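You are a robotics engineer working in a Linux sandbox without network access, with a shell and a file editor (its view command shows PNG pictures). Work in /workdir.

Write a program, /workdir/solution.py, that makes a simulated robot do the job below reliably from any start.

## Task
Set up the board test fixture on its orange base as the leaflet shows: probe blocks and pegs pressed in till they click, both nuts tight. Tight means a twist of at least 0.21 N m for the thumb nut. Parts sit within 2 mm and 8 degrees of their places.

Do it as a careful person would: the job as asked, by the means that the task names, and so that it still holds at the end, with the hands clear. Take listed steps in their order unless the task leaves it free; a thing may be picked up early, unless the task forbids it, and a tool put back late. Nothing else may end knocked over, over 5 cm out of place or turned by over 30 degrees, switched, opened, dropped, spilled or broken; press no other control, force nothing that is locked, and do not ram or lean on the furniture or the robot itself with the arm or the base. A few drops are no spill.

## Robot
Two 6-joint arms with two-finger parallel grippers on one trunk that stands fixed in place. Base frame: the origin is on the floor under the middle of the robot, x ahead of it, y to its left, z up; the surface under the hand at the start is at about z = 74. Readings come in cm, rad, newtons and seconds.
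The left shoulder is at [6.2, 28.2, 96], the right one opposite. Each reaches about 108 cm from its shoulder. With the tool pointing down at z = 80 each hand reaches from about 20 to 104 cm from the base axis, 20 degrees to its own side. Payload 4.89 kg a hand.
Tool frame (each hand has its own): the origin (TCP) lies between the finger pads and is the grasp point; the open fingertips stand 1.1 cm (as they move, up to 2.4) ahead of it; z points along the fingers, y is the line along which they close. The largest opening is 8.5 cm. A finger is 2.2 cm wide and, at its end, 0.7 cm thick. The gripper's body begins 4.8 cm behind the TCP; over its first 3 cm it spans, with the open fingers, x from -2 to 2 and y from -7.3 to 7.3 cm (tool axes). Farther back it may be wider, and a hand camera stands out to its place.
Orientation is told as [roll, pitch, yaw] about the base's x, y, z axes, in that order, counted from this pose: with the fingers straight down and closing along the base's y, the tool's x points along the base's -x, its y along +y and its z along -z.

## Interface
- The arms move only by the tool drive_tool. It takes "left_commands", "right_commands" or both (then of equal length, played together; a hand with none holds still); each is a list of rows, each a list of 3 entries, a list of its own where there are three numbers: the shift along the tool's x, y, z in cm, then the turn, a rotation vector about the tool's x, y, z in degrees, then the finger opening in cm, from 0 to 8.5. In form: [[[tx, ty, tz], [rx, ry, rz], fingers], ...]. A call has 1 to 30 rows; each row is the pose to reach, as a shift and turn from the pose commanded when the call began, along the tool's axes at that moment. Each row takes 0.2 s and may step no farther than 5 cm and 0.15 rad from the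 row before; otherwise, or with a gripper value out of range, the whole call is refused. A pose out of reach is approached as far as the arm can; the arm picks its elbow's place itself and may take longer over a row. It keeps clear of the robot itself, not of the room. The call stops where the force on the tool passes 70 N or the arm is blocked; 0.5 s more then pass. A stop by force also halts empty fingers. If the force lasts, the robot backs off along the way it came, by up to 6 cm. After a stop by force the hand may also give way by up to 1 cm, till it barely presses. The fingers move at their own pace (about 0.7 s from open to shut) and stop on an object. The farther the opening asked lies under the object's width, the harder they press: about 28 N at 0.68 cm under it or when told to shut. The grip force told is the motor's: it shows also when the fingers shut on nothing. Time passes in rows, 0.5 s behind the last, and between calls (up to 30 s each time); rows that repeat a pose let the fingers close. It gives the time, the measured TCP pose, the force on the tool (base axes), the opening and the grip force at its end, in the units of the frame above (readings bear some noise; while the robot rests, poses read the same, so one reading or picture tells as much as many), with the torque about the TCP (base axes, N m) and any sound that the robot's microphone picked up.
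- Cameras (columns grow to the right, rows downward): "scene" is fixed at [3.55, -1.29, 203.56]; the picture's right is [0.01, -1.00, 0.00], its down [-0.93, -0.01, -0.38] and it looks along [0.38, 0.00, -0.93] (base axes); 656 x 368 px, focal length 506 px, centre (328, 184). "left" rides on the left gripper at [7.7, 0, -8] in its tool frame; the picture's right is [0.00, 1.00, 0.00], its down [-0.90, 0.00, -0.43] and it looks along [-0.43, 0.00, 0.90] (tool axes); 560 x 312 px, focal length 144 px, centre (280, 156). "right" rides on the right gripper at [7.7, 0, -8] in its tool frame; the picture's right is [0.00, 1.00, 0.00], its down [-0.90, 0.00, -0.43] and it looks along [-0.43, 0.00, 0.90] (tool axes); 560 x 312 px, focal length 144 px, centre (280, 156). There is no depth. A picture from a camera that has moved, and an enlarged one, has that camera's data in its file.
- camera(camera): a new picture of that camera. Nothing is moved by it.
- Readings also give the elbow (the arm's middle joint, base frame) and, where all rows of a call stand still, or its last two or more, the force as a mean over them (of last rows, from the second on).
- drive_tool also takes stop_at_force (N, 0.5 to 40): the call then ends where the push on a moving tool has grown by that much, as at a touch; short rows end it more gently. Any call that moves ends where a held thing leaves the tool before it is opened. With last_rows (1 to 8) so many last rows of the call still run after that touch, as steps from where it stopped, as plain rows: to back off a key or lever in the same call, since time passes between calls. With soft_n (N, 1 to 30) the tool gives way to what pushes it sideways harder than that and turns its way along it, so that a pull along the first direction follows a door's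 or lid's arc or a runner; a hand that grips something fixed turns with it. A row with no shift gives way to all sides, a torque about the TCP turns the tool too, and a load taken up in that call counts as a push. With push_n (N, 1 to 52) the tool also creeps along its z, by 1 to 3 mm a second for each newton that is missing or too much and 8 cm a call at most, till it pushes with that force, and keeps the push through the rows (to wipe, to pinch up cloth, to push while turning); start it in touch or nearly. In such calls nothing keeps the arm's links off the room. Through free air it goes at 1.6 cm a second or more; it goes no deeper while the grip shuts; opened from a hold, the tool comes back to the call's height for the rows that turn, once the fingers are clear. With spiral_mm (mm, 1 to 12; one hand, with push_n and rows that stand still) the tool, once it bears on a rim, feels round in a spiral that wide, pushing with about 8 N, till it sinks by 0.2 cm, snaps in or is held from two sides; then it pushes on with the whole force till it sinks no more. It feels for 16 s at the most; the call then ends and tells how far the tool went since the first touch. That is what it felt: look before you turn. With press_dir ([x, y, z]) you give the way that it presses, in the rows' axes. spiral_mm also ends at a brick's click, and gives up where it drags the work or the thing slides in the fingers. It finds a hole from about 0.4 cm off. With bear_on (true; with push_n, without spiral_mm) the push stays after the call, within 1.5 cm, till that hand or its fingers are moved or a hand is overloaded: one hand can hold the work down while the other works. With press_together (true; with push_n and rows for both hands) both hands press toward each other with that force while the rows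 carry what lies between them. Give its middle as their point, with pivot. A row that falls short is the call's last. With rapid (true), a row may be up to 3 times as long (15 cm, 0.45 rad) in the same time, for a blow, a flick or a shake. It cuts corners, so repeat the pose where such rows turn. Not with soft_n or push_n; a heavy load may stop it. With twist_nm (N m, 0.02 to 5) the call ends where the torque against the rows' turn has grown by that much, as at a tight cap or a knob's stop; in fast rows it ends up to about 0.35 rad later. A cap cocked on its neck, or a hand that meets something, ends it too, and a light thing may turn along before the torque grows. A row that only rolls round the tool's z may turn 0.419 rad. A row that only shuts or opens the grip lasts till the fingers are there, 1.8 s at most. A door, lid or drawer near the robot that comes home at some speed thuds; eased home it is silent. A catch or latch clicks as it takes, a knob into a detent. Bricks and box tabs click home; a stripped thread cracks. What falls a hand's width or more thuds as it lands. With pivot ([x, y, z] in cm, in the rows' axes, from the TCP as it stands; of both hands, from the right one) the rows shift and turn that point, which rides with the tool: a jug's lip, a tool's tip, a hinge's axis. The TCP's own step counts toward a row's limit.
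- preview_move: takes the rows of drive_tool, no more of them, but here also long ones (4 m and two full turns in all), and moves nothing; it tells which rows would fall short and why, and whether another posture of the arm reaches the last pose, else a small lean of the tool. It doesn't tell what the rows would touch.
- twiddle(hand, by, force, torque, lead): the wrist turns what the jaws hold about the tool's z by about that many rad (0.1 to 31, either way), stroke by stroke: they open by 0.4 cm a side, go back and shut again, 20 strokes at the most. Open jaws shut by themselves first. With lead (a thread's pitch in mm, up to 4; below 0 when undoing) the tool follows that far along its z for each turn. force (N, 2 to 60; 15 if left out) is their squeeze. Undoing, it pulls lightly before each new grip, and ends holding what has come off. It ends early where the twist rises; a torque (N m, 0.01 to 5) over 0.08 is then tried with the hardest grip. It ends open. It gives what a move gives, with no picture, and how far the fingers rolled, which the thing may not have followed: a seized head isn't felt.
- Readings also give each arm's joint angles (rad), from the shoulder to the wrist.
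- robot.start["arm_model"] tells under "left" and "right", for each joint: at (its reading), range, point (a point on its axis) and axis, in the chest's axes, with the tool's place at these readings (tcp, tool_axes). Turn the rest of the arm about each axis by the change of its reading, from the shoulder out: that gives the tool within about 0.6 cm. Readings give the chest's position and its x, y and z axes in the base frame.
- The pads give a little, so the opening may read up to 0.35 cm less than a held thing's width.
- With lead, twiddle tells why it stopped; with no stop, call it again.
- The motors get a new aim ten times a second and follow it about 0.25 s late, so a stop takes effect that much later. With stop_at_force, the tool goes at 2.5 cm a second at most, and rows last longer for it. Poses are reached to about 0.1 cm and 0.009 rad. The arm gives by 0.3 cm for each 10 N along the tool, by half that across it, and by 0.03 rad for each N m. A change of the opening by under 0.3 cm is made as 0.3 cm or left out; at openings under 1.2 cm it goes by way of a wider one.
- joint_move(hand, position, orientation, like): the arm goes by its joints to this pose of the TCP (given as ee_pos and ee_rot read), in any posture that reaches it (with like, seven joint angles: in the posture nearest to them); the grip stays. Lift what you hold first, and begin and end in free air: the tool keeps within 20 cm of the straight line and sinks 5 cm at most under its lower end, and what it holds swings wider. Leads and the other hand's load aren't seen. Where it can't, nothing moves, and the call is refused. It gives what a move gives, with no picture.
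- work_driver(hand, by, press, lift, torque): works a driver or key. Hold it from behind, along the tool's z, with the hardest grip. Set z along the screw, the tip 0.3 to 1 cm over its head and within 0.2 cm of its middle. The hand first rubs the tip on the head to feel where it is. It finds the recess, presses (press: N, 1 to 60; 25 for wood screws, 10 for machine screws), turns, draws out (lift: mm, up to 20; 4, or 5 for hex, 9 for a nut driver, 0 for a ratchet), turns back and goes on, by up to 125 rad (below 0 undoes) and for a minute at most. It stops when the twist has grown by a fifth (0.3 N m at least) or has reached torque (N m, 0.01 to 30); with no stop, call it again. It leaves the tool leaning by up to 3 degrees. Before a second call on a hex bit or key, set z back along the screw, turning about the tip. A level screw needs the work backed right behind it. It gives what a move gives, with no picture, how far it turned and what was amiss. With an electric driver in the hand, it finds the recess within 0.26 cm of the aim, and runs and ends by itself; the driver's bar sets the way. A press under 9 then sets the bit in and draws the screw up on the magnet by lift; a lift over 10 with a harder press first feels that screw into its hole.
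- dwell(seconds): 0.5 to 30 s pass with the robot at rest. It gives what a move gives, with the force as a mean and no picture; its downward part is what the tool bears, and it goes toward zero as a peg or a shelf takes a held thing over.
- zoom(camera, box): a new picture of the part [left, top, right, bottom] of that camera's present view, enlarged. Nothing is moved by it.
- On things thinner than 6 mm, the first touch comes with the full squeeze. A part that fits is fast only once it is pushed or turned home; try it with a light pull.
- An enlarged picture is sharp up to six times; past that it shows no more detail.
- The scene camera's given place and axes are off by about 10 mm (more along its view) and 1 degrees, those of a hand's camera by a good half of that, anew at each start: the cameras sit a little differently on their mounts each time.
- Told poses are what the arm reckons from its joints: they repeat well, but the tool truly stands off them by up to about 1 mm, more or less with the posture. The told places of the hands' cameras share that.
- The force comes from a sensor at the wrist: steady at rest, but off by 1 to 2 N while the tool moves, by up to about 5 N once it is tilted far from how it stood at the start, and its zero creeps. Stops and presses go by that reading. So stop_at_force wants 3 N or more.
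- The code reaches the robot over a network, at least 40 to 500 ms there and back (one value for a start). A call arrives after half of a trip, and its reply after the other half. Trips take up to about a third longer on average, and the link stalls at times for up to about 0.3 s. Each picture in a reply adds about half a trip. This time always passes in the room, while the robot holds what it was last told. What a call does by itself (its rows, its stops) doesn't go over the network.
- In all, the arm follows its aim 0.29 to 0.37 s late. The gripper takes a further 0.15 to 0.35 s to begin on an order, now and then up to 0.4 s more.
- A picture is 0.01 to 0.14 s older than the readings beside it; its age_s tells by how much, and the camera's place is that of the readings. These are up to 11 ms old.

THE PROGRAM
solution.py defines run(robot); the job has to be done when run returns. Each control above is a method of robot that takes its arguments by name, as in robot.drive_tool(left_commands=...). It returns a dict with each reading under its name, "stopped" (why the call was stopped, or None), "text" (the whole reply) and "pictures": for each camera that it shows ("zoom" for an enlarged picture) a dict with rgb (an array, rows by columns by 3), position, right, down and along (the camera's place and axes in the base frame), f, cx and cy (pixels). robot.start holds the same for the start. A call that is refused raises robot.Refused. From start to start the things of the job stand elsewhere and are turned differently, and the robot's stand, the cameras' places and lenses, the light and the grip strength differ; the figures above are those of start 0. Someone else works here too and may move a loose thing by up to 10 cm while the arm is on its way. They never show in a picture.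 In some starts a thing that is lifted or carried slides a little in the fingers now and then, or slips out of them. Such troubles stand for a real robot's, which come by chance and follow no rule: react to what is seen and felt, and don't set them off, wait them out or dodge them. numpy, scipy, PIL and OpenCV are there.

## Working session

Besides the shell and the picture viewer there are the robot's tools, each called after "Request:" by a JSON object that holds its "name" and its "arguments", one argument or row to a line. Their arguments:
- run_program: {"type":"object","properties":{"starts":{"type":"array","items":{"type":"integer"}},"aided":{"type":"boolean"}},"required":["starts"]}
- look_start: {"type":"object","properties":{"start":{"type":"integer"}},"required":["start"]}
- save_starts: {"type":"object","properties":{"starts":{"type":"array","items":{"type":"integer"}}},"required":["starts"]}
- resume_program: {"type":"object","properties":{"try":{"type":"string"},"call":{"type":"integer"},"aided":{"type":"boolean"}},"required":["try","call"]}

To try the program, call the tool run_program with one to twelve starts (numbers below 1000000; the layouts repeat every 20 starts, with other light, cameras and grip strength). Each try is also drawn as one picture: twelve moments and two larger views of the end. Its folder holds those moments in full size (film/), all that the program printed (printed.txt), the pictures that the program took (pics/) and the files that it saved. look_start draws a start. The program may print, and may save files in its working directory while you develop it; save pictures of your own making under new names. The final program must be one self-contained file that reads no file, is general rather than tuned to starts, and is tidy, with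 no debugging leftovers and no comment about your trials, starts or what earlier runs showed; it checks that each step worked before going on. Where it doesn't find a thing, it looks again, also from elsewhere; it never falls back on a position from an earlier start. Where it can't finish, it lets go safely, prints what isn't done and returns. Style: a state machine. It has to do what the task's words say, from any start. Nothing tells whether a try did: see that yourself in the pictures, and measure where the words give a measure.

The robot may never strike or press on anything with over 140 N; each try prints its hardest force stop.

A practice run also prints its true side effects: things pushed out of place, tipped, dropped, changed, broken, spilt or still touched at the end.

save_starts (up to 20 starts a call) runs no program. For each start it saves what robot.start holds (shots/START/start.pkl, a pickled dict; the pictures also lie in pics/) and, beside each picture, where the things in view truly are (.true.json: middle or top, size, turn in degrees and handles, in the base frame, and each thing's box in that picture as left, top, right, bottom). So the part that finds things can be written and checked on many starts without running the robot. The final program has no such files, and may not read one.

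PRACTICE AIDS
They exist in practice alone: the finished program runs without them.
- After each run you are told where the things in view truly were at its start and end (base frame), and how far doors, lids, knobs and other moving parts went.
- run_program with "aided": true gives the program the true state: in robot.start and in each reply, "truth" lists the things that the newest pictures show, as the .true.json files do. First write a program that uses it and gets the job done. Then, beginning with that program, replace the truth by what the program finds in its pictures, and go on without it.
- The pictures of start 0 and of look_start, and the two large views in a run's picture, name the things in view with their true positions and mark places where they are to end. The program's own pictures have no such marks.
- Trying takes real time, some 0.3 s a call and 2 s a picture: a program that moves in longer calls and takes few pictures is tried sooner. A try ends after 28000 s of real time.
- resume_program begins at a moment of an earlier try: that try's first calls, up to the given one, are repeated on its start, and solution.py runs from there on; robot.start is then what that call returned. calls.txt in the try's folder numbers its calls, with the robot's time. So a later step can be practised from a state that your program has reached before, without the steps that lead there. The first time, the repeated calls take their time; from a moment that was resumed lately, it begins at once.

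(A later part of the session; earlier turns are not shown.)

```bash
cd /workdir && cat src/45_plan.py; cat dev.py; cat edit.py summ.sh build.py
```

```text
# ---------------------------------------------------------------- planning

AMPLE = 0.6  # clearance beyond which more is no better
HOVER = 3.6  # how far behind the grip the hand stops to look
LIFT = 1.6  # how far a part is drawn up slowly
ABOVE = 0.8  # how far over its seat a part is lined up


class Seat:
    """Where a part goes. The part meets it at entry above its place, and may be let go slack above it."""

    def __init__(self, T, floor, entry=0.0, slack=0.0, final=False):
        self.T, self.floor, self.entry, self.slack, self.final = T, floor, entry, slack, final


class Grip:
    """A way to take a thing that rests at T: G is the tool's pose in the thing's frame."""

    def __init__(self, thing, T, G, width, tilt):
        self.thing, self.T, self.G, self.width, self.tilt = thing, T, G, width, tilt
        self.tool = T @ G
        self.arm, self.opening, self.cost = None, None, 0.0

    def load(self):
        return Thing(self.thing.kind, inverse(self.G))

    def follow(self, change):
        """Goes along with a change of the thing's pose."""
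        self.T, self.tool = change @ self.T, change @ self.tool


def lies(kind, T):
    return kind.waist is not None and tilt_of(T) > rad(35)


def grips(thing):
    """The grips that suit how a thing rests: from above, or with a corner of the pads where it lies."""
    kind = thing.kind
    for T in [thing.T @ twin for twin in kind.twins if twin is not HALF_TURN]:
        if not lies(kind, T):
            for roll, width, _ in kind.grips:
                yield Grip(thing, T, pose((0, 0, kind.grip_z), turn_z(roll) @ FINGERS_DOWN), width, 0.0)
            continue
        if kind.is_round:
            T = T @ pose(R=turn_z(math.atan2(T[2, 1], T[2, 0])))
        for (z, across, width, depth), roll, shift in itertools.product(kind.pinches, (0, PI), (0, -0.55, 0.55)):
            R = turn((0, -PI / 2, 0)) @ turn_z(across + roll)
            yield Grip(thing, T, pose(np.array([fingertip(width) - depth, 0, z]) + shift * R[:, 0], R), width, PI + abs(shift))
        for (roll, width, depth), side, tilt in itertools.product(kind.grips, (1, -1), angles(150, 15)[2:]):
            down = -side * heading(roll)
            R = turn_z(roll) @ FINGERS_DOWN @ turn((0, side * tilt, 0))
            if -T[2, :3] @ down > 0.98 * math.sin(tilt_of(T)) and -T[2, :3] @ R[:, 2] > 0.45:
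                edge = R[:, 0] * (1 if R[:, 0] @ down >= 0 else -1)
                slant, depth = max(abs(tilt - PI / 2), 0.01), depth - 0.12
                along = math.copysign(1, edge[2]) * min(1.1, depth / math.tan(2 * slant))
                for shift in (0, -0.7, 0.7) if slant < 0.1 else (0,):
                    corner = depth * down + (kind.waist + along + shift) * UP
                    yield Grip(thing, T, pose(corner - 1.1 * edge - fingertip(width) * R[:, 2], R), width, tilt)


def lowest(T, balls):
    return float((carry(T, balls[:, :3])[:, 2] - balls[:, 3]).min())


class Planner:
    """Finds grips, placings and routes that keep the hand and arm clear of what is on the bench."""

    def __init__(self, obstacles, least_room):
        self.obstacles, self.least_room, self.known = obstacles, least_room, {}

    def remembered(self, key, T, work):
        key = (key, np.round(T + 1e-4, 2).tobytes())
            self.known[key] = work()

    def room(self, T, *openings):
        """The hand's clearance at a pose; the table counts only where it is touched."""
        def work():
            balls = np.vstack([hand_balls(opening) for opening in openings])
            if lowest(T, balls) < TABLE_Z + 0.05:
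                return -1.0
            return clearance(carry_balls(T, balls), self.obstacles, AMPLE)
        return self.remembered(openings, T, work)

    def ease(self, arm, T):
        """The room to the nearest joint limit; below 0 where the arm can't be there."""
        def work():
            posture = arm.posture(T)
            if posture is None or clearance(posture[2], self.obstacles + [TABLE], 1.0) < 0.5:
                return -1.0
            return posture[1] - 0.05
        return self.remembered(arm.side, T, work)

    def strain(self, arm, T, rise):
        """The cost of working at a pose and of rising from it; infinite where the arm can't."""
        ease = min(self.ease(arm, T), self.ease(arm, shifted(T, rise * UP)))
        return math.inf if ease < 0 else 2 * max(0.0, 0.35 - ease)

    def route(self, arm, start, goal, balls, margin=1.0):
        """Corners of the lowest clear way up, across and down; None if there is none."""
        for z in max(start[2, 3], goal[2, 3]) + np.r_[0:9:1.0, 9:30:3.0]:
            ends = [shifted(T, (z - T[2, 3]) * UP) for T in (start, goal)]
            poses = [ends[0]] + arm.between(*ends, speed=0.4)
            if all(lowest(T, balls) > TABLE_Z + margin and clearance(carry_balls(T, balls), self.obstacles, margin) >= margin
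                   for T in poses) and all(self.ease(arm, T) > -0.03 for T in poses[::-2]):
                return [T for T, end in zip(ends, (start, goal)) if gap(T, end) > 0.05] + [goal]
        return None

    def picks(self, thing, arms, tilts=None):
        """The grips that an arm can take, the best first; with tilts, only those at one of them."""
        found = []
        for grip in grips(thing):
            if tilts and not np.isclose(grip.tilt, tilts).any():
                continue
            for play in (1.2, 0.8) if grip.width < 4 else (2.2, 1.2):
                room = self.room(grip.tool, grip.width + play, grip.width)
                if room > 0.25 or (room > 0.05 and play < 1):
                    break
            hover = grip.tool @ raised(-HOVER)
            if min(room, self.room(hover, grip.width + play)) < self.least_room:
                continue
            for arm in arms:
                taken = copy.copy(grip)
                taken.arm, taken.opening = arm, grip.width + play
                taken.cost = (4 * (AMPLE - room) + 0.6 * (play < 1) + 0.3 * (grip.tool[2, 0] < -0.1)
                              + self.strain(arm, grip.tool, 9) + self.strain(arm, hover, 0) + 0.005 * gap(arm.T, grip.tool)
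                              + 0.1 * abs(arm.unwound(grip.tool)[0] - arm.unwound(arm.T)[0]))
                if taken.cost < math.inf:
                    found.append(taken)
        return sorted(found, key=lambda one: one.cost)

    def placings(self, arm, start, load, width, seats):
        """For a part held at load: cost, seat, the tool's pose with the part home, and how far short it stays."""
        kind, G = load.kind, inverse(load.T)
        ways = [pose(R=turn_z(a)) for a in angles(360, 15)] if kind.is_round else kind.twins
        fingers, found = hand_balls(width), []
        for seat in seats:
            for way in ways if tilt_of(seat.T) < 0.1 else [np.eye(4)]:
                tool = seat.T @ way @ G
                short = max(0.0, seat.floor + 0.12 - lowest(tool, fingers))
                low = shifted(tool, short * UP)
                if short <= seat.slack + 1e-6 and tool[2, 2] < -0.45:
                    cost = self.strain(arm, low, seat.entry + 3)
                    room = self.room(low, width, width + 0.8) if cost < math.inf else -1.0
                    if room > self.least_room:
                        cost += 4 * (AMPLE - room) + 0.1 * abs(arm.unwound(tool)[0] - arm.unwound(start)[0])
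                        found.append((cost + 0.3 * (tool[2, 0] < -0.1), seat, tool, short))
        return sorted(found, key=lambda one: one[0])

    def transfers(self, picks, seats):
        """Each grip with its best placing, the cheapest first."""
        found = []
        for grip in picks:
            awkward = 1.5 * abs(grip.tilt - PI / 4) if grip.tilt else 0.0
            if len(found) < 6 or grip.cost + awkward < found[5][0]:
                for placing in self.placings(grip.arm, grip.tool, grip.load(), grip.width, seats)[:1]:
                    found = sorted(found + [(grip.cost + awkward + placing[0], grip, placing)], key=lambda one: one[0])
        return found

    def first_with_route(self, transfers):
        for cost, grip, (_, seat, tool, _) in transfers:
            balls = np.vstack([hand_balls(grip.width), grip.load().balls()])
            if self.route(grip.arm, shifted(grip.tool, LIFT * UP), shifted(tool, (seat.entry + ABOVE) * UP), balls):
                return cost, grip, seat
        return None

import pickle, builtins, os, time, traceback
OUT = open("log.txt", "w")
np.set_printoptions(precision=2, suppress=True, linewidth=200)
def say(*a): builtins.print(*a, file=OUT, flush=True)
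def P(T): return f"{T[:3,3]} yaw {np.degrees(yaw_of(T)):.1f} tilt {np.degrees(tilt_of(T)):.1f}"
LOG, CALLS, NOW = [], [], dict(state='', job=None, n=0, clock=0.0)
SKIP = ('left', 'right', 'chest', 'clock')
class Proxy:
    def __init__(self, robot):
        self._r = robot; self.start = robot.start; self.Refused = robot.Refused
    def __getattr__(self, name):
        f = getattr(self._r, name)
        def call(**kw):
            NOW['n'] += 1
            if NOW['n'] > 1500 or NOW['clock'] > 2600: raise KeyboardInterrupt
            r = f(**kw)
            job = NOW['job']; side = job.arm.side if job else 'left'
            NOW['clock'] = r.get('clock', NOW['clock'])
            rec = {k: v for k, v in r.items() if k not in ('pictures',)}
            rec.update(n=NOW['n'], name=name, state=NOW['state'], side=side,
                       load=(job.arm.load.kind.name, job.arm.load.T.copy()) if job and job.arm.load else None)
            CALLS.append(rec)
            if name not in ('camera', 'zoom') and side + '_ee_pos' in r:
                extra = '|'.join(l for l in r['text'].split('\n') if l and not l.startswith(SKIP) and not l.startswith('truth'))
                extra = extra.replace('the commanded pose is now the measured one', '').replace("the commanded pose now lies on the row's line, as far along as the tool got", '').replace('the force on the tool changed by as much as was asked', 'force')
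                opts = {k: v for k, v in kw.items() if not k.endswith('_commands') and k != 'press_dir'}
                rows = max([len(v) for k, v in kw.items() if k.endswith('_commands')] + [0])
                say(f"      #{NOW['n']} {name} {rows} {opts or ''} t={r['clock']:.0f} {side[0]} p={np.array(r[side+'_ee_pos'])} F={np.round(r[side+'_wrist_force'],1)} Mz={r[side+'_ft_torque'][2]:.2f} w={r[side+'_width']:.2f} g={r[side+'_grasp_force']:.0f} {extra[:300]}")
            return r
        return call
_look = Arm.look
def look(self, *a, **k):
    v = _look(self, *a, **k)
    job = NOW['job']
    LOG.append(dict(name=NOW['state'], n=NOW['n'], side=self.side, jpg=cv2.imencode('.png', v.rgb)[1], told=v.told, f=v.f, centre=v.centre, tool=v.tool,
                    width=self.width, load=(self.load.kind.name, self.load.T.copy()) if self.load else None, offset=self.lens.offset.copy(), gains=self.lens.gains.copy(),
                    step=job.steps[0].kind.name if job.steps else '', base=job.bench.base.copy() if job.bench else None,
                    fitted=[(t.kind.name, t.T.copy()) for t in job.bench.fitted] if job.bench else [],
                    loose=[(t.kind.name, t.T.copy()) for t in job.bench.loose] if job.bench else []))
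    say(f"      #{NOW['n']} pic {len(LOG)-1} {self.side}")
    return v
Arm.look = look
def traced(cls, name, show):
    f = getattr(cls, name)
    def g(self, *a, **k):
        r = f(self, *a, **k)
        say('    ' + name + ': ' + show(self, r, *a))
        return r
    setattr(cls, name, g)
traced(Bench, 'refit', lambda b, r, t, v: f"{r} {t.kind.name} {P(t.T)} score {t.score:.2f}")
traced(Bench, 'misfit', lambda b, r, t, v: f"{r} {t.kind.name} {P(t.T)} score {t.score:.2f}")
traced(Bench, 'follow_base', lambda b, r, *a: f"{r} {P(b.base)}")
traced(Bench, 'take_stock', lambda b, r, *a: ''.join(f"\n        {t.kind.name} {P(t.T)} {t.score:.2f}" for t in b.loose))
traced(Job, 'plan', lambda j, r, *a: f"{r}" + (f" {j.grip.arm.side} {j.grip.thing.kind.name} at {j.grip.thing.middle} tilt {np.degrees(j.grip.tilt):.0f} w {j.grip.width} open {j.grip.opening:.1f} cost {j.grip.cost:.2f} final {j.seat_aim.final} {j.seat_aim.T[:3,3]}" if r else ''))
def wrap_state(name):
    f = getattr(Job, name)
    def g(self):
        NOW['state'] = name; NOW['job'] = self
        say(f"== {name} [{self.steps[0].kind.name if self.steps else ''} {18-len(self.steps)}] t={NOW['clock']:.0f} cpu={time.process_time():.0f} call={NOW['n']}")
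        if os.path.exists('/workdir/STOP'): raise KeyboardInterrupt
        if name == 'choose':
            SNAP[NOW['n']] = snapshot(self)
        return f(self)
    setattr(Job, name, g)
SNAP = {}
def snapshot(job):
    b = job.bench
    return dict(base=b.base, fitted=[(t.kind.name, t.T) for t in b.fitted], loose=[(t.kind.name, t.T, t.score) for t in b.loose],
                clutter=[(s.T, s.half) for s in b.clutter], free=b.free_spots, steps=len(job.steps),
                lens=[(a.lens.offset, a.lens.gains) for a in job.arms], aims=[(a.aim, a.opening) for a in job.arms], chart=b.chart.low)
for _s in State:
    if _s is not State.DONE: wrap_state(_s.name.lower())
Job.tell = lambda self, text: say('!! ' + text)
KINDS = {k.name: k for k in [BASE_KIND, TRAY_KIND, PLATE_KIND, POST_KIND, BOARD_KIND, SLEEVE_KIND, BRIDGE_KIND, NUT_KIND, PEG_KIND, *BLOCK_KINDS.values()]}
def restore(robot, folder, call, s):
    snap_ = pickle.load(open(f'/workdir/runs/{folder}/snap.pkl', 'rb'))[call]
    proxy = Proxy(robot); now = robot.dwell(seconds=0.5)
    proxy.start = pickle.load(open(f'/workdir/runs/{folder}/start.pkl', 'rb'))
    job = Job(proxy)
    for a, (off, gains), (aim, op) in zip(job.arms, snap_['lens'], snap_['aims']):
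        a.lens.offset, a.lens.gains = off, gains
        a.note(now); a.aim, a.opening = aim, op
    b = job.bench = Bench(pose((*(snap_['chart'] + (32, 48)), 77.2))); b.base = snap_['base']
    b.fitted = [Thing(KINDS[n], T) for n, T in snap_['fitted']]
    b.loose = [Thing(KINDS[n], T, sc) for n, T, sc in snap_['loose']]
    b.clutter = [Solid(T, h) for T, h in snap_['clutter']]; b.free_spots = snap_['free']
    job.steps = job.steps[len(job.steps) - snap_['steps']:]; job.surveys = 1
    NOW['n'] = call + 1
    return job, proxy
def run(robot):
    try:
        if os.path.exists('/workdir/RESUME'):
            folder, call = open('/workdir/RESUME').read().split()[:2]
            job, proxy = restore(robot, folder, int(call), 0)
            first = State.CHOOSE
        else:
            proxy = Proxy(robot); job = Job(proxy); first = State.CALIBRATE
        pickle.dump(proxy.start, open('start.pkl', 'wb'))
        NOW['job'] = job
        if os.path.exists('/workdir/hook.py'): exec(open('/workdir/hook.py').read(), globals())
        job.run(first)
        say('END left', len(job.steps), 'clock', NOW['clock'])
    except BaseException:
        say(traceback.format_exc())
    finally:
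        pickle.dump(LOG, open('log.pkl', 'wb')); pickle.dump(CALLS, open('calls.pkl', 'wb')); pickle.dump(SNAP, open('snap.pkl', 'wb'))
def sub(path, old, new, count=1):
    path='/workdir/src/'+path
    s=open(path).read()
    assert old in s, (path, old)
    open(path,'w').write(s.replace(old,new,count))
def method(path, name, new):
    """replace a method (4-space indented def) or function by new text"""
    import re
    path='/workdir/src/'+path
    s=open(path).read()
    m=re.search(r'^( *)def '+name+r'\(', s, re.M); assert m, name
    ind=m.group(1); start=m.start()
    e=re.compile(r'\n(?=\n*(?: {0,%d}[^\s]))'%len(ind)).search(s, m.end())
    end=e.start() if e else len(s)
    while True:
        rest=s[end:].lstrip('\n')
        if s[end:end+2]=='\n\n' or not rest: break
        e=re.compile(r'\n(?=\n*(?: {0,%d}[^\s]))'%len(ind)).search(s, end+1); end=e.start() if e else len(s)
    new=new.strip('\n')
    open(path,'w').write(s[:start]+new+s[end:] if new else s[:start].rstrip('\n')+s[end:])
for d in runs/$1_*; do echo "##### $d"; grep -E '^(!!|END|Traceback|== (survey|recover|finish))|Error' $d/log.txt | cut -c1-170 | head -${2:-14}; done
import sys,glob
files=sorted(glob.glob('src/[0-8]*.py'))+sys.argv[1:]
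open('solution.py','w').write('\n'.join(open(f).read().strip('\n')+'\n\n' for f in files).rstrip('\n')+'\n')
open('lib.py','w').write('\n'.join(open(f).read() for f in sorted(glob.glob('src/[0-8]*.py'))))
```

```bash
cd /workdir && cat src/50_job.py
```

```text
# ---------------------------------------------------------------- the job

class Step:
    """One part to fit: its place on the base, the level that the fingers must stay over, and how it goes in."""

    def __init__(self, kind, place, floor, entry, push, slack=0.0):
        self.kind, self.place, self.floor = kind, pose(place), floor
        self.entry, self.push, self.slack = entry, push, slack
        self.clicks = kind is PEG_KIND or kind.shape is BLOCK
        self.clicked, self.tight, self.failures, self.relays, self.presses = False, False, 0, 0, 0


def leaflet_steps():
    bridge_top = SLEEVE_LENGTH + BRIDGE_THICK
    return ([Step(BLOCK_KINDS[colour], (x, y, 0), 0, 0.9, 18) for colour, (x, y) in SLOTS.items()]
            + [Step(POST_KIND, (x, y, 0), 0, 1.15, 8, 0.4) for x, y in POST_HOLES]
            + [Step(BOARD_KIND, (0, 0, POST_HEIGHT + BOARD_THICK), 0, 0.9, 5)]
            + [Step(SLEEVE_KIND, (x, y, SLEEVE_LENGTH), 0, STUD_TOP, 6) for x, y in STUDS]
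            + [Step(BRIDGE_KIND, (0, 0, bridge_top), 0, STUD_TOP - SLEEVE_LENGTH, 8)]
            + [Step(NUT_KIND, (x, y, bridge_top + NUT_THICK + THREAD), bridge_top, 1.2, 5, 0.3) for x, y in STUDS]
            + [Step(PEG_KIND, (x, y, bridge_top + 1.4), bridge_top, 3.6, 5, 2.0) for x, y in PEG_HOLES])


THREAD = 0.6  # how far a nut runs down its thread
TWISTS = (0.3, 0.24)  # N m: what a nut is tightened to, and what will do where the fingers slip sooner
MOST_FAILURES, MOST_MISHAPS, MOST_STATES = 7, 25, 400
State = enum.Enum("State", "CALIBRATE SURVEY CHOOSE LOCATE PICK CARRY SEAT TIGHTEN PRESS CHECK RECOVER FINISH DONE")


class Job:
    """The state machine. Each state is the method of its name and gives the next state."""

    def __init__(self, robot):
        self.robot, self.arms = robot, [Arm(robot, "left"), Arm(robot, "right")]
        self.arm, self.bench, self.steps = self.arms[0], None, leaflet_steps()
        self.grip, self.seat_aim, self.placing, self.left_at = None, None, None, None
        self.surveys, self.mishaps, self.bad_grips = 0, 0, []

    def run(self, state=State.CALIBRATE):
        for turns_left in range(MOST_STATES, 0, -1):
            if turns_left == 1 or self.mishaps > MOST_MISHAPS:
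                state = State.FINISH
            try:
                state = getattr(self, state.name.lower())()
            except (Trouble, self.robot.Refused) as trouble:
                self.tell(f"{state.name.lower()}: {trouble}")
                self.mishaps += 1
                state = State.DONE if state is State.FINISH else State.RECOVER
            if state is State.DONE:
                break
        for step in self.steps:
            print(f"Not done: the {step.kind.name} at {step.place[:2, 3].round(1)} on the base.")

    def tell(self, text):
        print(text)

    @property
    def step(self):
        return self.steps[0]

    # moving about

    def planner(self, but=None, bold=False):
        """A planner for the bench as it is known; a bold one doesn't mind low clutter."""
        obstacles = [solid for solid in self.bench.obstacles(but)
                     if not (bold and solid in self.bench.clutter and solid.half[2] < LOW_CLUTTER)]
        return Planner(obstacles, -0.15 if bold else 0.05)

    def parking(self, arm):
        return pose((38, -50 * arm.inward, 104), hand_turn(0))

    def hand_and_load(self, opening=None):
        arm = self.arm
        balls = [hand_balls(round(arm.width, 1)), hand_balls(round(arm.width if opening is None else opening, 1))]
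        return np.vstack(balls + ([arm.load.balls()] if arm.load else []))

    def travel(self, goal, opening=None, beside=()):
        """Takes the working hand up, across and down to a pose; beside are further things in the way."""
        planner = self.planner()
        planner.obstacles += [solid for thing in beside for solid in thing.solids]
        corners = planner.route(self.arm, self.arm.aim, goal, self.hand_and_load(opening))
        if corners is None:
            raise Trouble("there is no clear way")
        self.arm.go(*corners, opening=opening)

    def rise(self, arm, z):
        goal = shifted(arm.aim, max(0.0, z - arm.aim[2, 3]) * UP)
        while goal[2, 3] > arm.aim[2, 3] + 0.5 and arm.posture(goal) is None:
            goal = shifted(goal, -UP)
        if goal[2, 3] > arm.aim[2, 3] + 0.5:
            arm.go(goal)

    def take_arm(self, arm):
        """Makes an arm the working one, with the other out of the way."""
        for other in self.arms:
            if other is not arm and gap(other.T, self.parking(other)) > 2:
                self.arm = other
                self.travel(self.parking(other))
        self.arm = arm

    def glance(self, span, yaw, aside, distance=21.0, but=None):
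        """A picture of some points from above and a little to one side."""
        arm, middle = self.arm, span.mean(0)
        planner, solids, options = self.planner(), self.bench.solids(but), []
        balls = self.hand_and_load()
        for turned, side, further in itertools.product((0, 0.8, -0.8, 1.6, -1.6), (aside, -aside, 0), (0, 4, 9)):
            R = hand_turn(yaw + turned)
            T = shifted(arm.viewpoint(middle, R, distance + further), side * R[:, 1])
            if planner.ease(arm, T) > 0 and clearance(carry_balls(T, balls), planner.obstacles + [TABLE]) > 1.5:
                eye = arm.camera_at(T)[:3, 3]
                hidden = but is not None and np.any([solid.hides(span, eye) for solid in solids if solid.reach > 3], 0).mean()
                options.append((abs(turned) + 0.7 * (side == 0) + 0.1 * further + 3 * hidden + 0.01 * gap(T, arm.T), T))
        for _, T in sorted(options, key=lambda one: one[0])[:6]:
            corners = planner.route(arm, arm.aim, T, balls)
            if corners:
                arm.go(*corners)
                return arm.look(span)
        raise Trouble("there is no place to look from")

    # finding the fixture and the parts

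    def calibrate(self):
        """Finds the base, and learns from it how each hand's camera sits."""
        base = None
        for x, y in ((54, 22), (44, 30), (62, 16), (54, 22)):
            go_together({arm: pose((x, -y * arm.inward, 103), hand_turn(0)) for arm in self.arms})
            for arm in self.arms:
                for spot in colour_spots(arm.look(), "orange", TABLE_Z + BASE_HEIGHT, 90, 450):
                    base = base if base is not None else find_base(arm.look(around(spot, 11)), TABLE_Z)
            for arm, other in (self.arms, self.arms[::-1]):
                if base is not None and not arm.lens.base_views:
                    base = self.circle_base(arm, other, base)
            if base is not None:
                self.bench = Bench(base)
                return State.SURVEY
        self.tell("The fixture's base was not found.")
        return State.FINISH

    def circle_base(self, arm, other, base):
        views, arm.lens.offset = [], np.eye(4)
        for yaw, lean in ((0, (0, 0.3)), (1.3, (0.2, 0)), (0.6, (0, -0.25)), (-0.6, (0.3, 0)), (-1.3, (-0.25, 0)), (0, (0, 0))):
            T = arm.within_reach(arm.viewpoint(base[:3, 3], hand_turn(yaw * arm.inward, (lean[0] * arm.inward, lean[1])), 25))
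            go_together({arm: T, other: self.parking(other)})
            views.append(arm.look(Thing(BASE_KIND, base).top(0.5)))
        base = calibrate(views, base)
        arm.lens.base_views = views if base is not None else []
        return base

    def survey(self):
        """Looks over the bench with both cameras, from other places each time, and takes stock."""
        grids = (((-22, -9, 4), (31, 11, -11, -31), 99), ((-17, -4, 8), (22, 2, -20, -40), 98),
                 ((-26, -13, 0), (27, 15, -4, -24), 98))
        xs, ys, z = grids[self.surveys % len(grids)]
        x0, y0 = self.bench.base[:2, 3]
        for arm in self.arms:
            self.rise(arm, z)
        views = []
        for k, x in [(1, x) for x in xs] + [(0, x) for x in xs[::-1]]:
            go_together({arm: arm.within_reach(pose((x0 + x + 7.7, y0 + y, z), hand_turn(0)))
                         for arm, y in zip(self.arms, ys[k::2])})
            views += [arm.look(carry(arm.camera_at(arm.T), [(-0.95, -0.8, 1), (0.95, 0.25, 1)])) for arm in self.arms]
        if not self.surveys:
            for lens in (arm.lens for arm in self.arms):
                own = [view for view in views if view.lens is lens]
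                calibrate(lens.base_views + own, self.bench.base)
                balance(own, self.bench.base)
        self.surveys += 1
        held = self.arm.load
        self.bench.take_stock(views, collections.Counter(step.kind for step in self.steps[bool(held):]))
        return State.CARRY if held else State.CHOOSE

    # choosing a part and a grip

    def final_seat(self):
        step, bench = self.step, self.bench
        T = bench.base @ step.place
        if step.kind is PEG_KIND:
            bridge = next(part for part in bench.fitted if part.kind is BRIDGE_KIND)
            T = bench.base @ bridge.T @ shifted(step.place, -bridge.T[2, 3] * UP)
        return Seat(T, bench.base[2, 3] + step.floor, step.entry, step.slack, True)

    def tray_seats(self, kind):
        return [Seat(T, T[2, 3], self.step.entry, 0.6) for T in self.bench.sockets(kind)
                if all(norm((thing.middle - T[:3, 3])[:2]) > 2 for thing in self.bench.loose if thing.kind is not TRAY_KIND)]

    def open_seats(self, planner, kind, T):
        """Places on the bare bench where a part that rests at T can be laid so that it is well gripped next."""
        rests = [rest @ way for rest, _ in kind.rests for way in (np.eye(4), HALF_TURN)]
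        rest = max(rests, key=lambda one: one[2, :3] @ T[2, :3])
        spots = [np.r_[spot, TABLE_Z] for spot in self.bench.free_spots]
        spots = [spot for spot in spots if clearance(np.r_[spot, 4.0][None], planner.obstacles) > 0]
        seats = []
        for spot in sorted(spots, key=lambda one: norm(one - T[:3, 3]) + norm(one - self.bench.base[:3, 3]))[:90:5]:
            for yaw in angles(360, 45):
                goal = flat(*spot, yaw) @ shifted(rest, -carry(rest, kind.shape.middle) * (1, 1, 0))
                picks = planner.picks(Thing(kind, goal), self.arms, (0, PI / 4))
                if picks and planner.room(picks[0].tool, picks[0].opening) > 0.4 and picks[0].cost < 1.8:
                    seats.append(Seat(goal, TABLE_Z, 0.0, 0.3))
            if len(seats) >= 8:
                break
        return seats

    def plan(self, things, arms):
        """The best grip on one of the things, with its seat: the final one if it can be, else one on the way."""
        for bold in (False, True):
            planners = [self.planner(thing, bold) for thing in things]
            picks = [planner.picks(thing, arms) for planner, thing in zip(planners, things)]
            for grip in itertools.chain(*picks):
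                grip.cost += 4 * max(0.0, SURE - grip.thing.score) + sum(
                    2.0 for tool in self.bad_grips if gap(tool, grip.tool) < 1 and norm(tool - grip.tool) < 1)
            for seats in (lambda *_: [self.final_seat()], lambda _, kind, T: self.tray_seats(kind) if lies(kind, T) else [],
                          self.open_seats):
                plans = [planner.first_with_route(planner.transfers(some, seats(planner, some[0].thing.kind, some[0].T)))
                         for planner, some in zip(planners, picks) if some]
                if any(plans):
                    _, self.grip, self.seat_aim = min(filter(None, plans), key=lambda one: one[0])
                    return True
        return False

    def choose(self):
        if not self.steps:
            return State.FINISH
        things, seat = self.bench.all_of(self.step.kind), self.final_seat()
        for thing in things:
            if norm((thing.T - seat.T)[:2, 3]) < 0.6 and abs(thing.T[2, 3] - seat.T[2, 3]) < 1 and tilt_of(thing.T) < 0.1:
                self.bench.loose.remove(thing)
                return State.CHECK
        if things and self.plan(things, self.arms):
            return State.LOCATE
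        self.tell(f"No {self.step.kind.name} is {'within reach' if things else 'in sight'}; looking again.")
        return self.after_failure(State.SURVEY)

    def after_failure(self, state):
        self.step.failures += 1
        return state if self.step.failures <= MOST_FAILURES else State.FINISH

    def locate(self):
        """Looks at the part from two sides, and ends with the open fingers lined up behind their grip."""
        thing = self.grip.thing
        self.take_arm(self.grip.arm)
        far = self.glance(thing.span(1.5), yaw_and_lean(self.grip.tool[:3, :3])[0], 7, but=thing)
        for views in ([far], None):
            if views is None:
                self.take_arm(self.grip.arm)
                self.travel(self.grip.tool @ raised(-HOVER), self.grip.opening)
                views = [far, self.arm.look(thing.span(0.7))]
            before = thing.T
            if not self.bench.refit(thing, views):
                self.tell(f"The {thing.kind.name} is not where it was seen; looking again.")
                return self.after_failure(State.SURVEY)
            if len(views) == 1 and not self.plan([thing], [self.arm]):
                return self.after_failure(State.CHOOSE)
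        self.grip.follow(thing.T @ inverse(before))
        return State.PICK

    # moving a part

    def pick(self):
        arm, grip = self.arm, self.grip
        arm.settle(grip.tool @ raised(-HOVER + 0.5))
        stopped = arm.drive(arm.path([grip.tool], 0.1), stop_at_force=8)
        if stopped:
            self.bad_grips.append(grip.tool)
            raise Trouble(f"the fingers met something on their way to the {grip.thing.kind.name}")
        arm.settle(grip.tool)
        arm.grip(0)
        if abs(arm.width - grip.width) > 0.4:
            self.bad_grips.append(grip.tool)
            raise Trouble(f"the fingers missed the {grip.thing.kind.name}")
        arm.load = grip.load()
        arm.load.T[[0, 2], 3] += (inverse(arm.T) @ grip.tool)[[0, 2], 3]
        self.bench.lift(grip.thing)
        arm.go(shifted(arm.aim, LIFT * UP), speed=0.08)
        return State.CARRY

    def carry(self):
        """Looks at the seat with the part in hand, and lines the part up over it."""
        arm, bench, seat = self.arm, self.bench, self.seat_aim
        self.take_arm(arm)
        if seat.final:
            yaw = yaw_and_lean(self.best_placing(seat)[2][:3, :3])[0]
            large = arm.load.kind in (BOARD_KIND, BRIDGE_KIND)
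            view = self.glance(Thing(BASE_KIND, bench.base).top(0.8), yaw, 11 if large else 5, 24)
            if not bench.follow_fixture([view], 1.0):
                self.tell("The fixture is not where it was seen; looking again.")
                return self.after_failure(State.SURVEY)
            seat = self.final_seat()
        self.placing = self.best_placing(seat)
        _, seat, tool, short = self.placing
        self.travel(shifted(tool, (max(seat.entry, short) + ABOVE) * UP))
        self.feel_load()
        return State.SEAT

    def best_placing(self, seat):
        arm = self.arm
        for bold in (False, True):
            for placing in self.planner(bold=bold).placings(arm, arm.aim, arm.load, self.grip.width, [seat]):
                return placing
        raise Trouble(f"the {arm.load.kind.name} can't be brought to its place")

    def feel_load(self):
        if self.arm.width < self.grip.width - 0.4:
            raise Trouble(f"the {self.arm.load.kind.name} is no longer in the fingers")

    def seat(self):
        """Lowers the part into its seat, feeling round for it where it bears on the rim."""
        arm, step = self.arm, self.step
        _, seat, tool, short = self.placing
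        home, rim = tool[2, 3] + short, tool[2, 3] + max(seat.entry, short)
        to_click, clicks = seat.final and step.clicks and not short, arm.clicks
        arm.settle(shifted(tool, (rim + 0.6 - tool[2, 3]) * UP))
        for _ in range(4):
            arm.lower(home - 0.1, (rim, home), 7)
            self.feel_load()
            before = arm.T[2, 3]
            if not seat.entry or (before < home + 0.25 and not to_click) or arm.clicks > clicks:
                break
            if short and before < rim - 0.5:
                arm.lower(home, (rim, home), 12)
                break
            arm.feel_round(step.push if seat.final else 8)
            self.feel_load()
            if arm.clicks > clicks or (before - arm.T[2, 3] < 0.1 and before < home + 0.5):
                break
            if angle_between(arm.T[:3, 2], tool[:3, 2]) > 0.025:
                middle = arm.load.middle
                arm.drive(arm.path([pose(carry(arm.T, middle) - tool[:3, :3] @ middle, tool[:3, :3])], 0.2), stop_at_force=7)
        else:
            raise Trouble(f"the {step.kind.name} doesn't go into its place")
        step.clicked, self.left_at = arm.clicks > clicks, arm.T @ arm.load.T
        if step.kind is NUT_KIND and seat.final:
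            return State.TIGHTEN
        self.let_go()
        if not seat.final:
            self.bench.loose.append(Thing(step.kind, seat.T))
            step.relays += 1
            return State.CHOOSE if step.relays < 3 else self.after_failure(State.CHOOSE)
        return State.PRESS if step.clicks and not step.clicked else State.CHECK

    def let_go(self):
        arm = self.arm
        arm.drive([arm.T])
        arm.grip(self.grip.width + 0.9)
        arm.load = None
        arm.go(arm.aim @ raised(-HOVER), speed=0.3)

    def tighten(self):
        """Runs the nut down its thread till the wrist has twice felt the twist asked for."""
        arm, step = self.arm, self.step
        square, deepest = arm.T, self.final_seat().T[2, 3] - THREAD + NUT_KIND.grip_z
        if arm.load is None:
            square = self.tool_over(self.left_at[:3, 3] + NUT_KIND.grip_z * UP, angles(360, 15), 4.0)
            self.travel(square @ raised(-HOVER), 4.0)
            arm.settle(square, 0.2)
        arm.load, rolled, stops = None, 0.0, 0
        while rolled < 62 and stops < 2:
            near_end = stops or rolled > 35
            arm.twiddle(by=1.5 if stops else 5.0 if near_end else 12.0, lead=1.0, torque=TWISTS[rolled > 48],
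                        force=60 if near_end else 15)
            rolled += arm.reply.get("fingers rolled", 0.0) + 0.2
            stops = stops + 1 if "twist" in (arm.reply["stopped"] or "") else 0
            if stops < 2:
                arm.settle(pose((*square[:2, 3], max(deepest, arm.T[2, 3])), square[:3, :3]))
        step.tight = stops == 2
        arm.go(shifted(arm.aim, HOVER * UP), speed=0.3)
        return State.CHECK

    def tool_over(self, point, yaws, opening):
        """The best of the poses at a point with the fingers down."""
        arm, planner = self.arm, self.planner()
        return min((pose(point, hand_turn(yaw)) for yaw in yaws),
                   key=lambda T: planner.strain(arm, T, 5) - 4 * planner.room(T, opening)
                   + 0.1 * abs(arm.unwound(T)[0] - arm.unwound(arm.T)[0]))

    def press(self):
        """Presses the part home with the fingertips."""
        arm, step, seat = self.arm, self.step, self.final_seat()
        opening, top = (0.0, 0.0) if step.kind is PEG_KIND else (0.55, 1.8)
        yaws = yaw_of(seat.T) + (angles(360, 15) if step.kind is PEG_KIND else np.array([PI / 2, -PI / 2]))
        tool = self.tool_over(seat.T[:3, 3] + (top + fingertip(opening)) * UP, yaws, opening)
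        proud = max(0.0, (self.left_at - seat.T)[2, 3])
        self.travel(shifted(tool, (proud + 1.8) * UP), opening, [Thing(step.kind, shifted(seat.T, proud * UP))])
        arm.settle(shifted(tool, (proud + 0.7) * UP))
        clicks = arm.clicks
        arm.lower(tool[2, 3] - 0.75, (tool[2, 3],), 24)
        step.presses += 1
        step.clicked = arm.clicks > clicks or (step.presses > 1 and arm.T[2, 3] < tool[2, 3] + 0.1)
        arm.go(shifted(tool, HOVER * UP), speed=0.5)
        return State.CHECK

    def check(self):
        """Sees whether the part sits in its place, and what is to be done if it doesn't."""
        arm, step, bench = self.arm, self.step, self.bench
        place = shifted(self.final_seat().T, -THREAD * UP * (step.kind is NUT_KIND))
        thing, views, off = Thing(step.kind, place), [], None
        self.take_arm(arm)
        if arm.opening < 1.0:
            arm.grip(3.0)
        if gap(arm.T, place) < 9:
            views.append(arm.look(thing.span(1.0)))
            off = bench.misfit(thing, views)
        if off is None or off > 0.2:
            thing = Thing(step.kind, place)
            views.append(self.glance(thing.span(1.5), yaw_and_lean(arm.T[:3, :3])[0], 7, but=thing))
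            off = bench.misfit(thing, views)
        if off is None:
            self.tell(f"The {step.kind.name} isn't in its place; looking for it.")
            return self.after_failure(State.SURVEY)
        if off < 0.3 and step.clicked == step.clicks and step.tight == (step.kind is NUT_KIND):
            bench.fitted.append(Thing(step.kind, inverse(bench.base) @ place))
            self.steps.pop(0)
            return State.CHOOSE
        self.tell(f"The {step.kind.name} isn't home yet.")
        self.left_at = thing.T
        if step.clicks or step.kind is NUT_KIND:
            return self.after_failure(State.PRESS if step.clicks else State.TIGHTEN)
        bench.loose.append(thing)
        return self.after_failure(State.LOCATE if self.plan([thing], self.arms) else State.SURVEY)

    # when a step fails, and at the end

    def recover(self):
        arm = self.arm
        if self.bench is None:
            return State.CALIBRATE if self.mishaps < 3 else State.FINISH
        arm.note(self.robot.dwell(seconds=1.0))
        arm.aim = arm.T
        if arm.load and arm.width > self.grip.width - 0.4:
            self.rise(arm, self.bench.base[2, 3] + STUD_TOP + 8)
            return self.after_failure(State.CARRY)
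        arm.load = None
        arm.grip(max(arm.width, self.grip.opening if self.grip else 3.0))
        arm.go(arm.aim @ raised(-HOVER), speed=0.3)
        if not self.steps:
            return State.FINISH
        return self.after_failure(State.CHECK if gap(arm.T, self.final_seat().T) < 9 else State.SURVEY)

    def finish(self):
        for arm in self.arms:
            self.rise(arm, 100)
        go_together({arm: self.parking(arm) for arm in self.arms})
        return State.DONE


def run(robot):
    Job(robot).run()
```

```bash
cd /workdir && python build.py dev.py && cat ana.py held.py sh.py && ls runs | tail -12 && ls runs/020_start9 && ls data && bash summ.sh 020 12
```

```text
import sys,pickle,glob,numpy as np,cv2
from lib import *
from mont import mont
np.set_printoptions(precision=2,suppress=True,linewidth=190)
KINDS = {k.name: k for k in [BASE_KIND, TRAY_KIND, PLATE_KIND, POST_KIND, BOARD_KIND, SLEEVE_KIND, BRIDGE_KIND, NUT_KIND, PEG_KIND, *BLOCK_KINDS.values()]}
def folder(r): return sorted(glob.glob(f"runs/{int(str(r).split(chr(95))[0]):03d}_start"+(str(r).split(chr(95))[1] if chr(95) in str(r) else "*")))[0]
def pics(r): return pickle.load(open(folder(r)+'/log.pkl','rb'))
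def calls(r): return pickle.load(open(folder(r)+'/calls.pkl','rb'))
def P(T): return f"{T[:3,3]} yaw {np.degrees(yaw_of(T)):.1f} tilt {np.degrees(tilt_of(T)):.1f}"
def view(d,lens=None,load=True):
    if lens is None:
        l=Lens(); l.offset=d['offset']; l.gains=d['gains']
    else: l=lens[d['side']]
    T=d['told']; v=View(dict(rgb=cv2.imdecode(d['jpg'],1),position=T[:3,3],right=T[:3,0],down=T[:3,1],along=T[:3,2],f=d['f'],cx=d['centre'][0],cy=d['centre'][1]),l)
    v.tool=d['tool']; s=hand_solids(d['width'])
    if d['load'] and load: s=s+Thing(KINDS[d['load'][0]],d['load'][1]).solids
    v.screens=moved(s,d['tool']); v.name=d['name']; v.side=d['side']; return v
def bench(d):
    b=Bench(d['base']); b.fitted=[Thing(KINDS[n],T) for n,T in d['fitted']]; b.loose=[Thing(KINDS[n],T) for n,T in d['loose']]; return b
def draw(v,items=(),sc=1,txt=None,solids=()):
    im=cv2.resize(np.ascontiguousarray(v.rgb),None,fx=sc,fy=sc,interpolation=cv2.INTER_CUBIC)
    for sh,T in items:
        Pp,_=v.outline(sh,T,solids)
        for u in v.project(Pp): cv2.circle(im,(int(u[0]*sc),int(u[1]*sc)),1,(255,0,255),-1)
    cv2.putText(im,txt or getattr(v,'name',''),(3,12),0,0.45,(255,255,0),1)
    return im
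from ana import *
NAMES={'post':'support post','board':'main board','bridge':'pressure bridge','sleeve':'spacer sleeve','peg':'pressure peg','nut':'thumb nut'}
def tname(n): return NAMES.get(n,n.replace(' block',' probe block'))
def rows(r):
    C=calls(r); out=[]
    for c in C:
        if c['load'] and c['side']+'_ee_pos' in c and c['state'] in ('pick','carry','seat'):
            T=read_pose(c,c['side']); th=Thing(KINDS[c['load'][0]],T@c['load'][1])
            tt=[t for t in c.get('truth',[]) if t['name']==tname(c['load'][0])]
            if not tt: continue
            t=min(tt,key=lambda t:norm(t['centre']-th.middle))
            e=t['centre']-th.middle
            if norm(e)>3: continue
            out.append((c['n'],c['state'],c['load'][0],e@T[:3,:3],t['tilt'],np.degrees(tilt_of(th.T)),t['yaw'],np.degrees(yaw_of(th.T))))
    return out
if __name__=='__main__':
    last=None
    for n,st,name,e,tilt,mt,yaw,my in rows(sys.argv[1]):
        if last is None or last[0]!=name or st=='pick' or norm(e-last[1])>0.13 or abs(tilt-last[2])>1:
            print(n,st,name,e,'tilt',tilt,f'{mt:.0f}','yaw',yaw,f'{my:.1f}'); last=(name,e,tilt)
import sys,pickle,glob,numpy as np,cv2
from mont import mont
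from ana import folder; run=folder(sys.argv[1])
LOG=pickle.load(open(run+'/log.pkl','rb'))
cols=int(sys.argv[2]); sc=float(sys.argv[3])
sel=sys.argv[4:]
ims=[]
for k,d in enumerate(LOG):
    if not sel or str(k) in sel or d['name'] in sel or any('-' in s and s[0].isdigit() and int(s.split('-')[0])<=k<=int(s.split('-')[1]) for s in sel):
        im=np.ascontiguousarray(d['rgb'] if 'rgb' in d else cv2.imdecode(d['jpg'],1)).copy(); cv2.putText(im,f"{k} {d['name']}",(3,14),0,0.55,(255,255,0),1); ims.append(im)
print(len(LOG),len(ims)); mont(ims,'v/a.png',cols,sc)
014_start0
015_start0
016_start0
017_start0
018_start0
019_start0
020_start11
020_start2
020_start3
020_start4
020_start6
020_start9
calls.txt
film
film.png
log.txt
pics
printed.txt
solution.py
start.pkl
b0.pkl
b1.pkl
b10.pkl
b11.pkl
b12.pkl
b13.pkl
b14.pkl
b15.pkl
b16.pkl
b17.pkl
b18.pkl
b19.pkl
b2.pkl
b3.pkl
b4.pkl
b5.pkl
b6.pkl
b7.pkl
b8.pkl
b9.pkl
board0.pkl
s0.pkl
s1.pkl
s10.pkl
s11.pkl
s12.pkl
s13.pkl
s14.pkl
s15.pkl
s16.pkl
s17.pkl
s18.pkl
s19.pkl
s2.pkl
s3.pkl
s4.pkl
s5.pkl
s6.pkl
s7.pkl
s8.pkl
s9.pkl
##### runs/020_start11
== survey [red block 0] t=40 cpu=2 call=28
== finish [ 18] t=1149 cpu=40 call=491
END left 0 clock 1153.6
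##### runs/020_start2
== survey [red block 0] t=40 cpu=2 call=28
!! locate: the right arm fell short of its aim
== recover [peg 14] t=1036 cpu=34 call=361
== survey [peg 14] t=1040 cpu=34 call=364
!! The peg is not where it was seen; looking again.
== survey [peg 16] t=1170 cpu=44 call=438
!! locate: the right arm fell short of its aim
== recover [peg 16] t=1202 cpu=53 call=461
== survey [peg 16] t=1206 cpu=53 call=464
!! locate: the right arm fell short of its aim
== recover [peg 16] t=1240 cpu=61 call=487
== survey [peg 16] t=1244 cpu=61 call=490
##### runs/020_start3
== survey [red block 0] t=40 cpu=2 call=28
!! carry: the left arm was stopped: stopped in row 5 (left hand): the held thing left the tool; the commanded pose is now the measured one
== recover [nut 13] t=782 cpu=31 call=339
== survey [nut 13] t=786 cpu=31 call=342
!! The nut isn't home yet.
!! The nut isn't home yet.
!! The nut isn't home yet.
!! The nut isn't home yet.
!! The nut isn't home yet.
!! The nut isn't home yet.
!! The nut isn't home yet.
== finish [nut 13] t=2758 cpu=44 call=567
##### runs/020_start4
== survey [red block 0] t=41 cpu=2 call=28
== finish [ 18] t=1300 cpu=39 call=479
END left 0 clock 1305.6
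##### runs/020_start6
== survey [red block 0] t=49 cpu=2 call=28
== finish [ 18] t=1269 cpu=38 call=459
END left 0 clock 1275.1
##### runs/020_start9
== survey [red block 0] t=45 cpu=2 call=28
!! locate: the right arm fell short of its aim
== recover [peg 15] t=1015 cpu=35 call=378
!! recover: the right arm fell short of its aim
== recover [peg 15] t=1019 cpu=35 call=381
!! recover: the right arm fell short of its aim
== recover [peg 15] t=1023 cpu=35 call=384
!! recover: the right arm fell short of its aim
== recover [peg 15] t=1027 cpu=35 call=387
!! recover: the right arm fell short of its aim
== recover [peg 15] t=1031 cpu=35 call=390
!! recover: the right arm fell short of its aim
```

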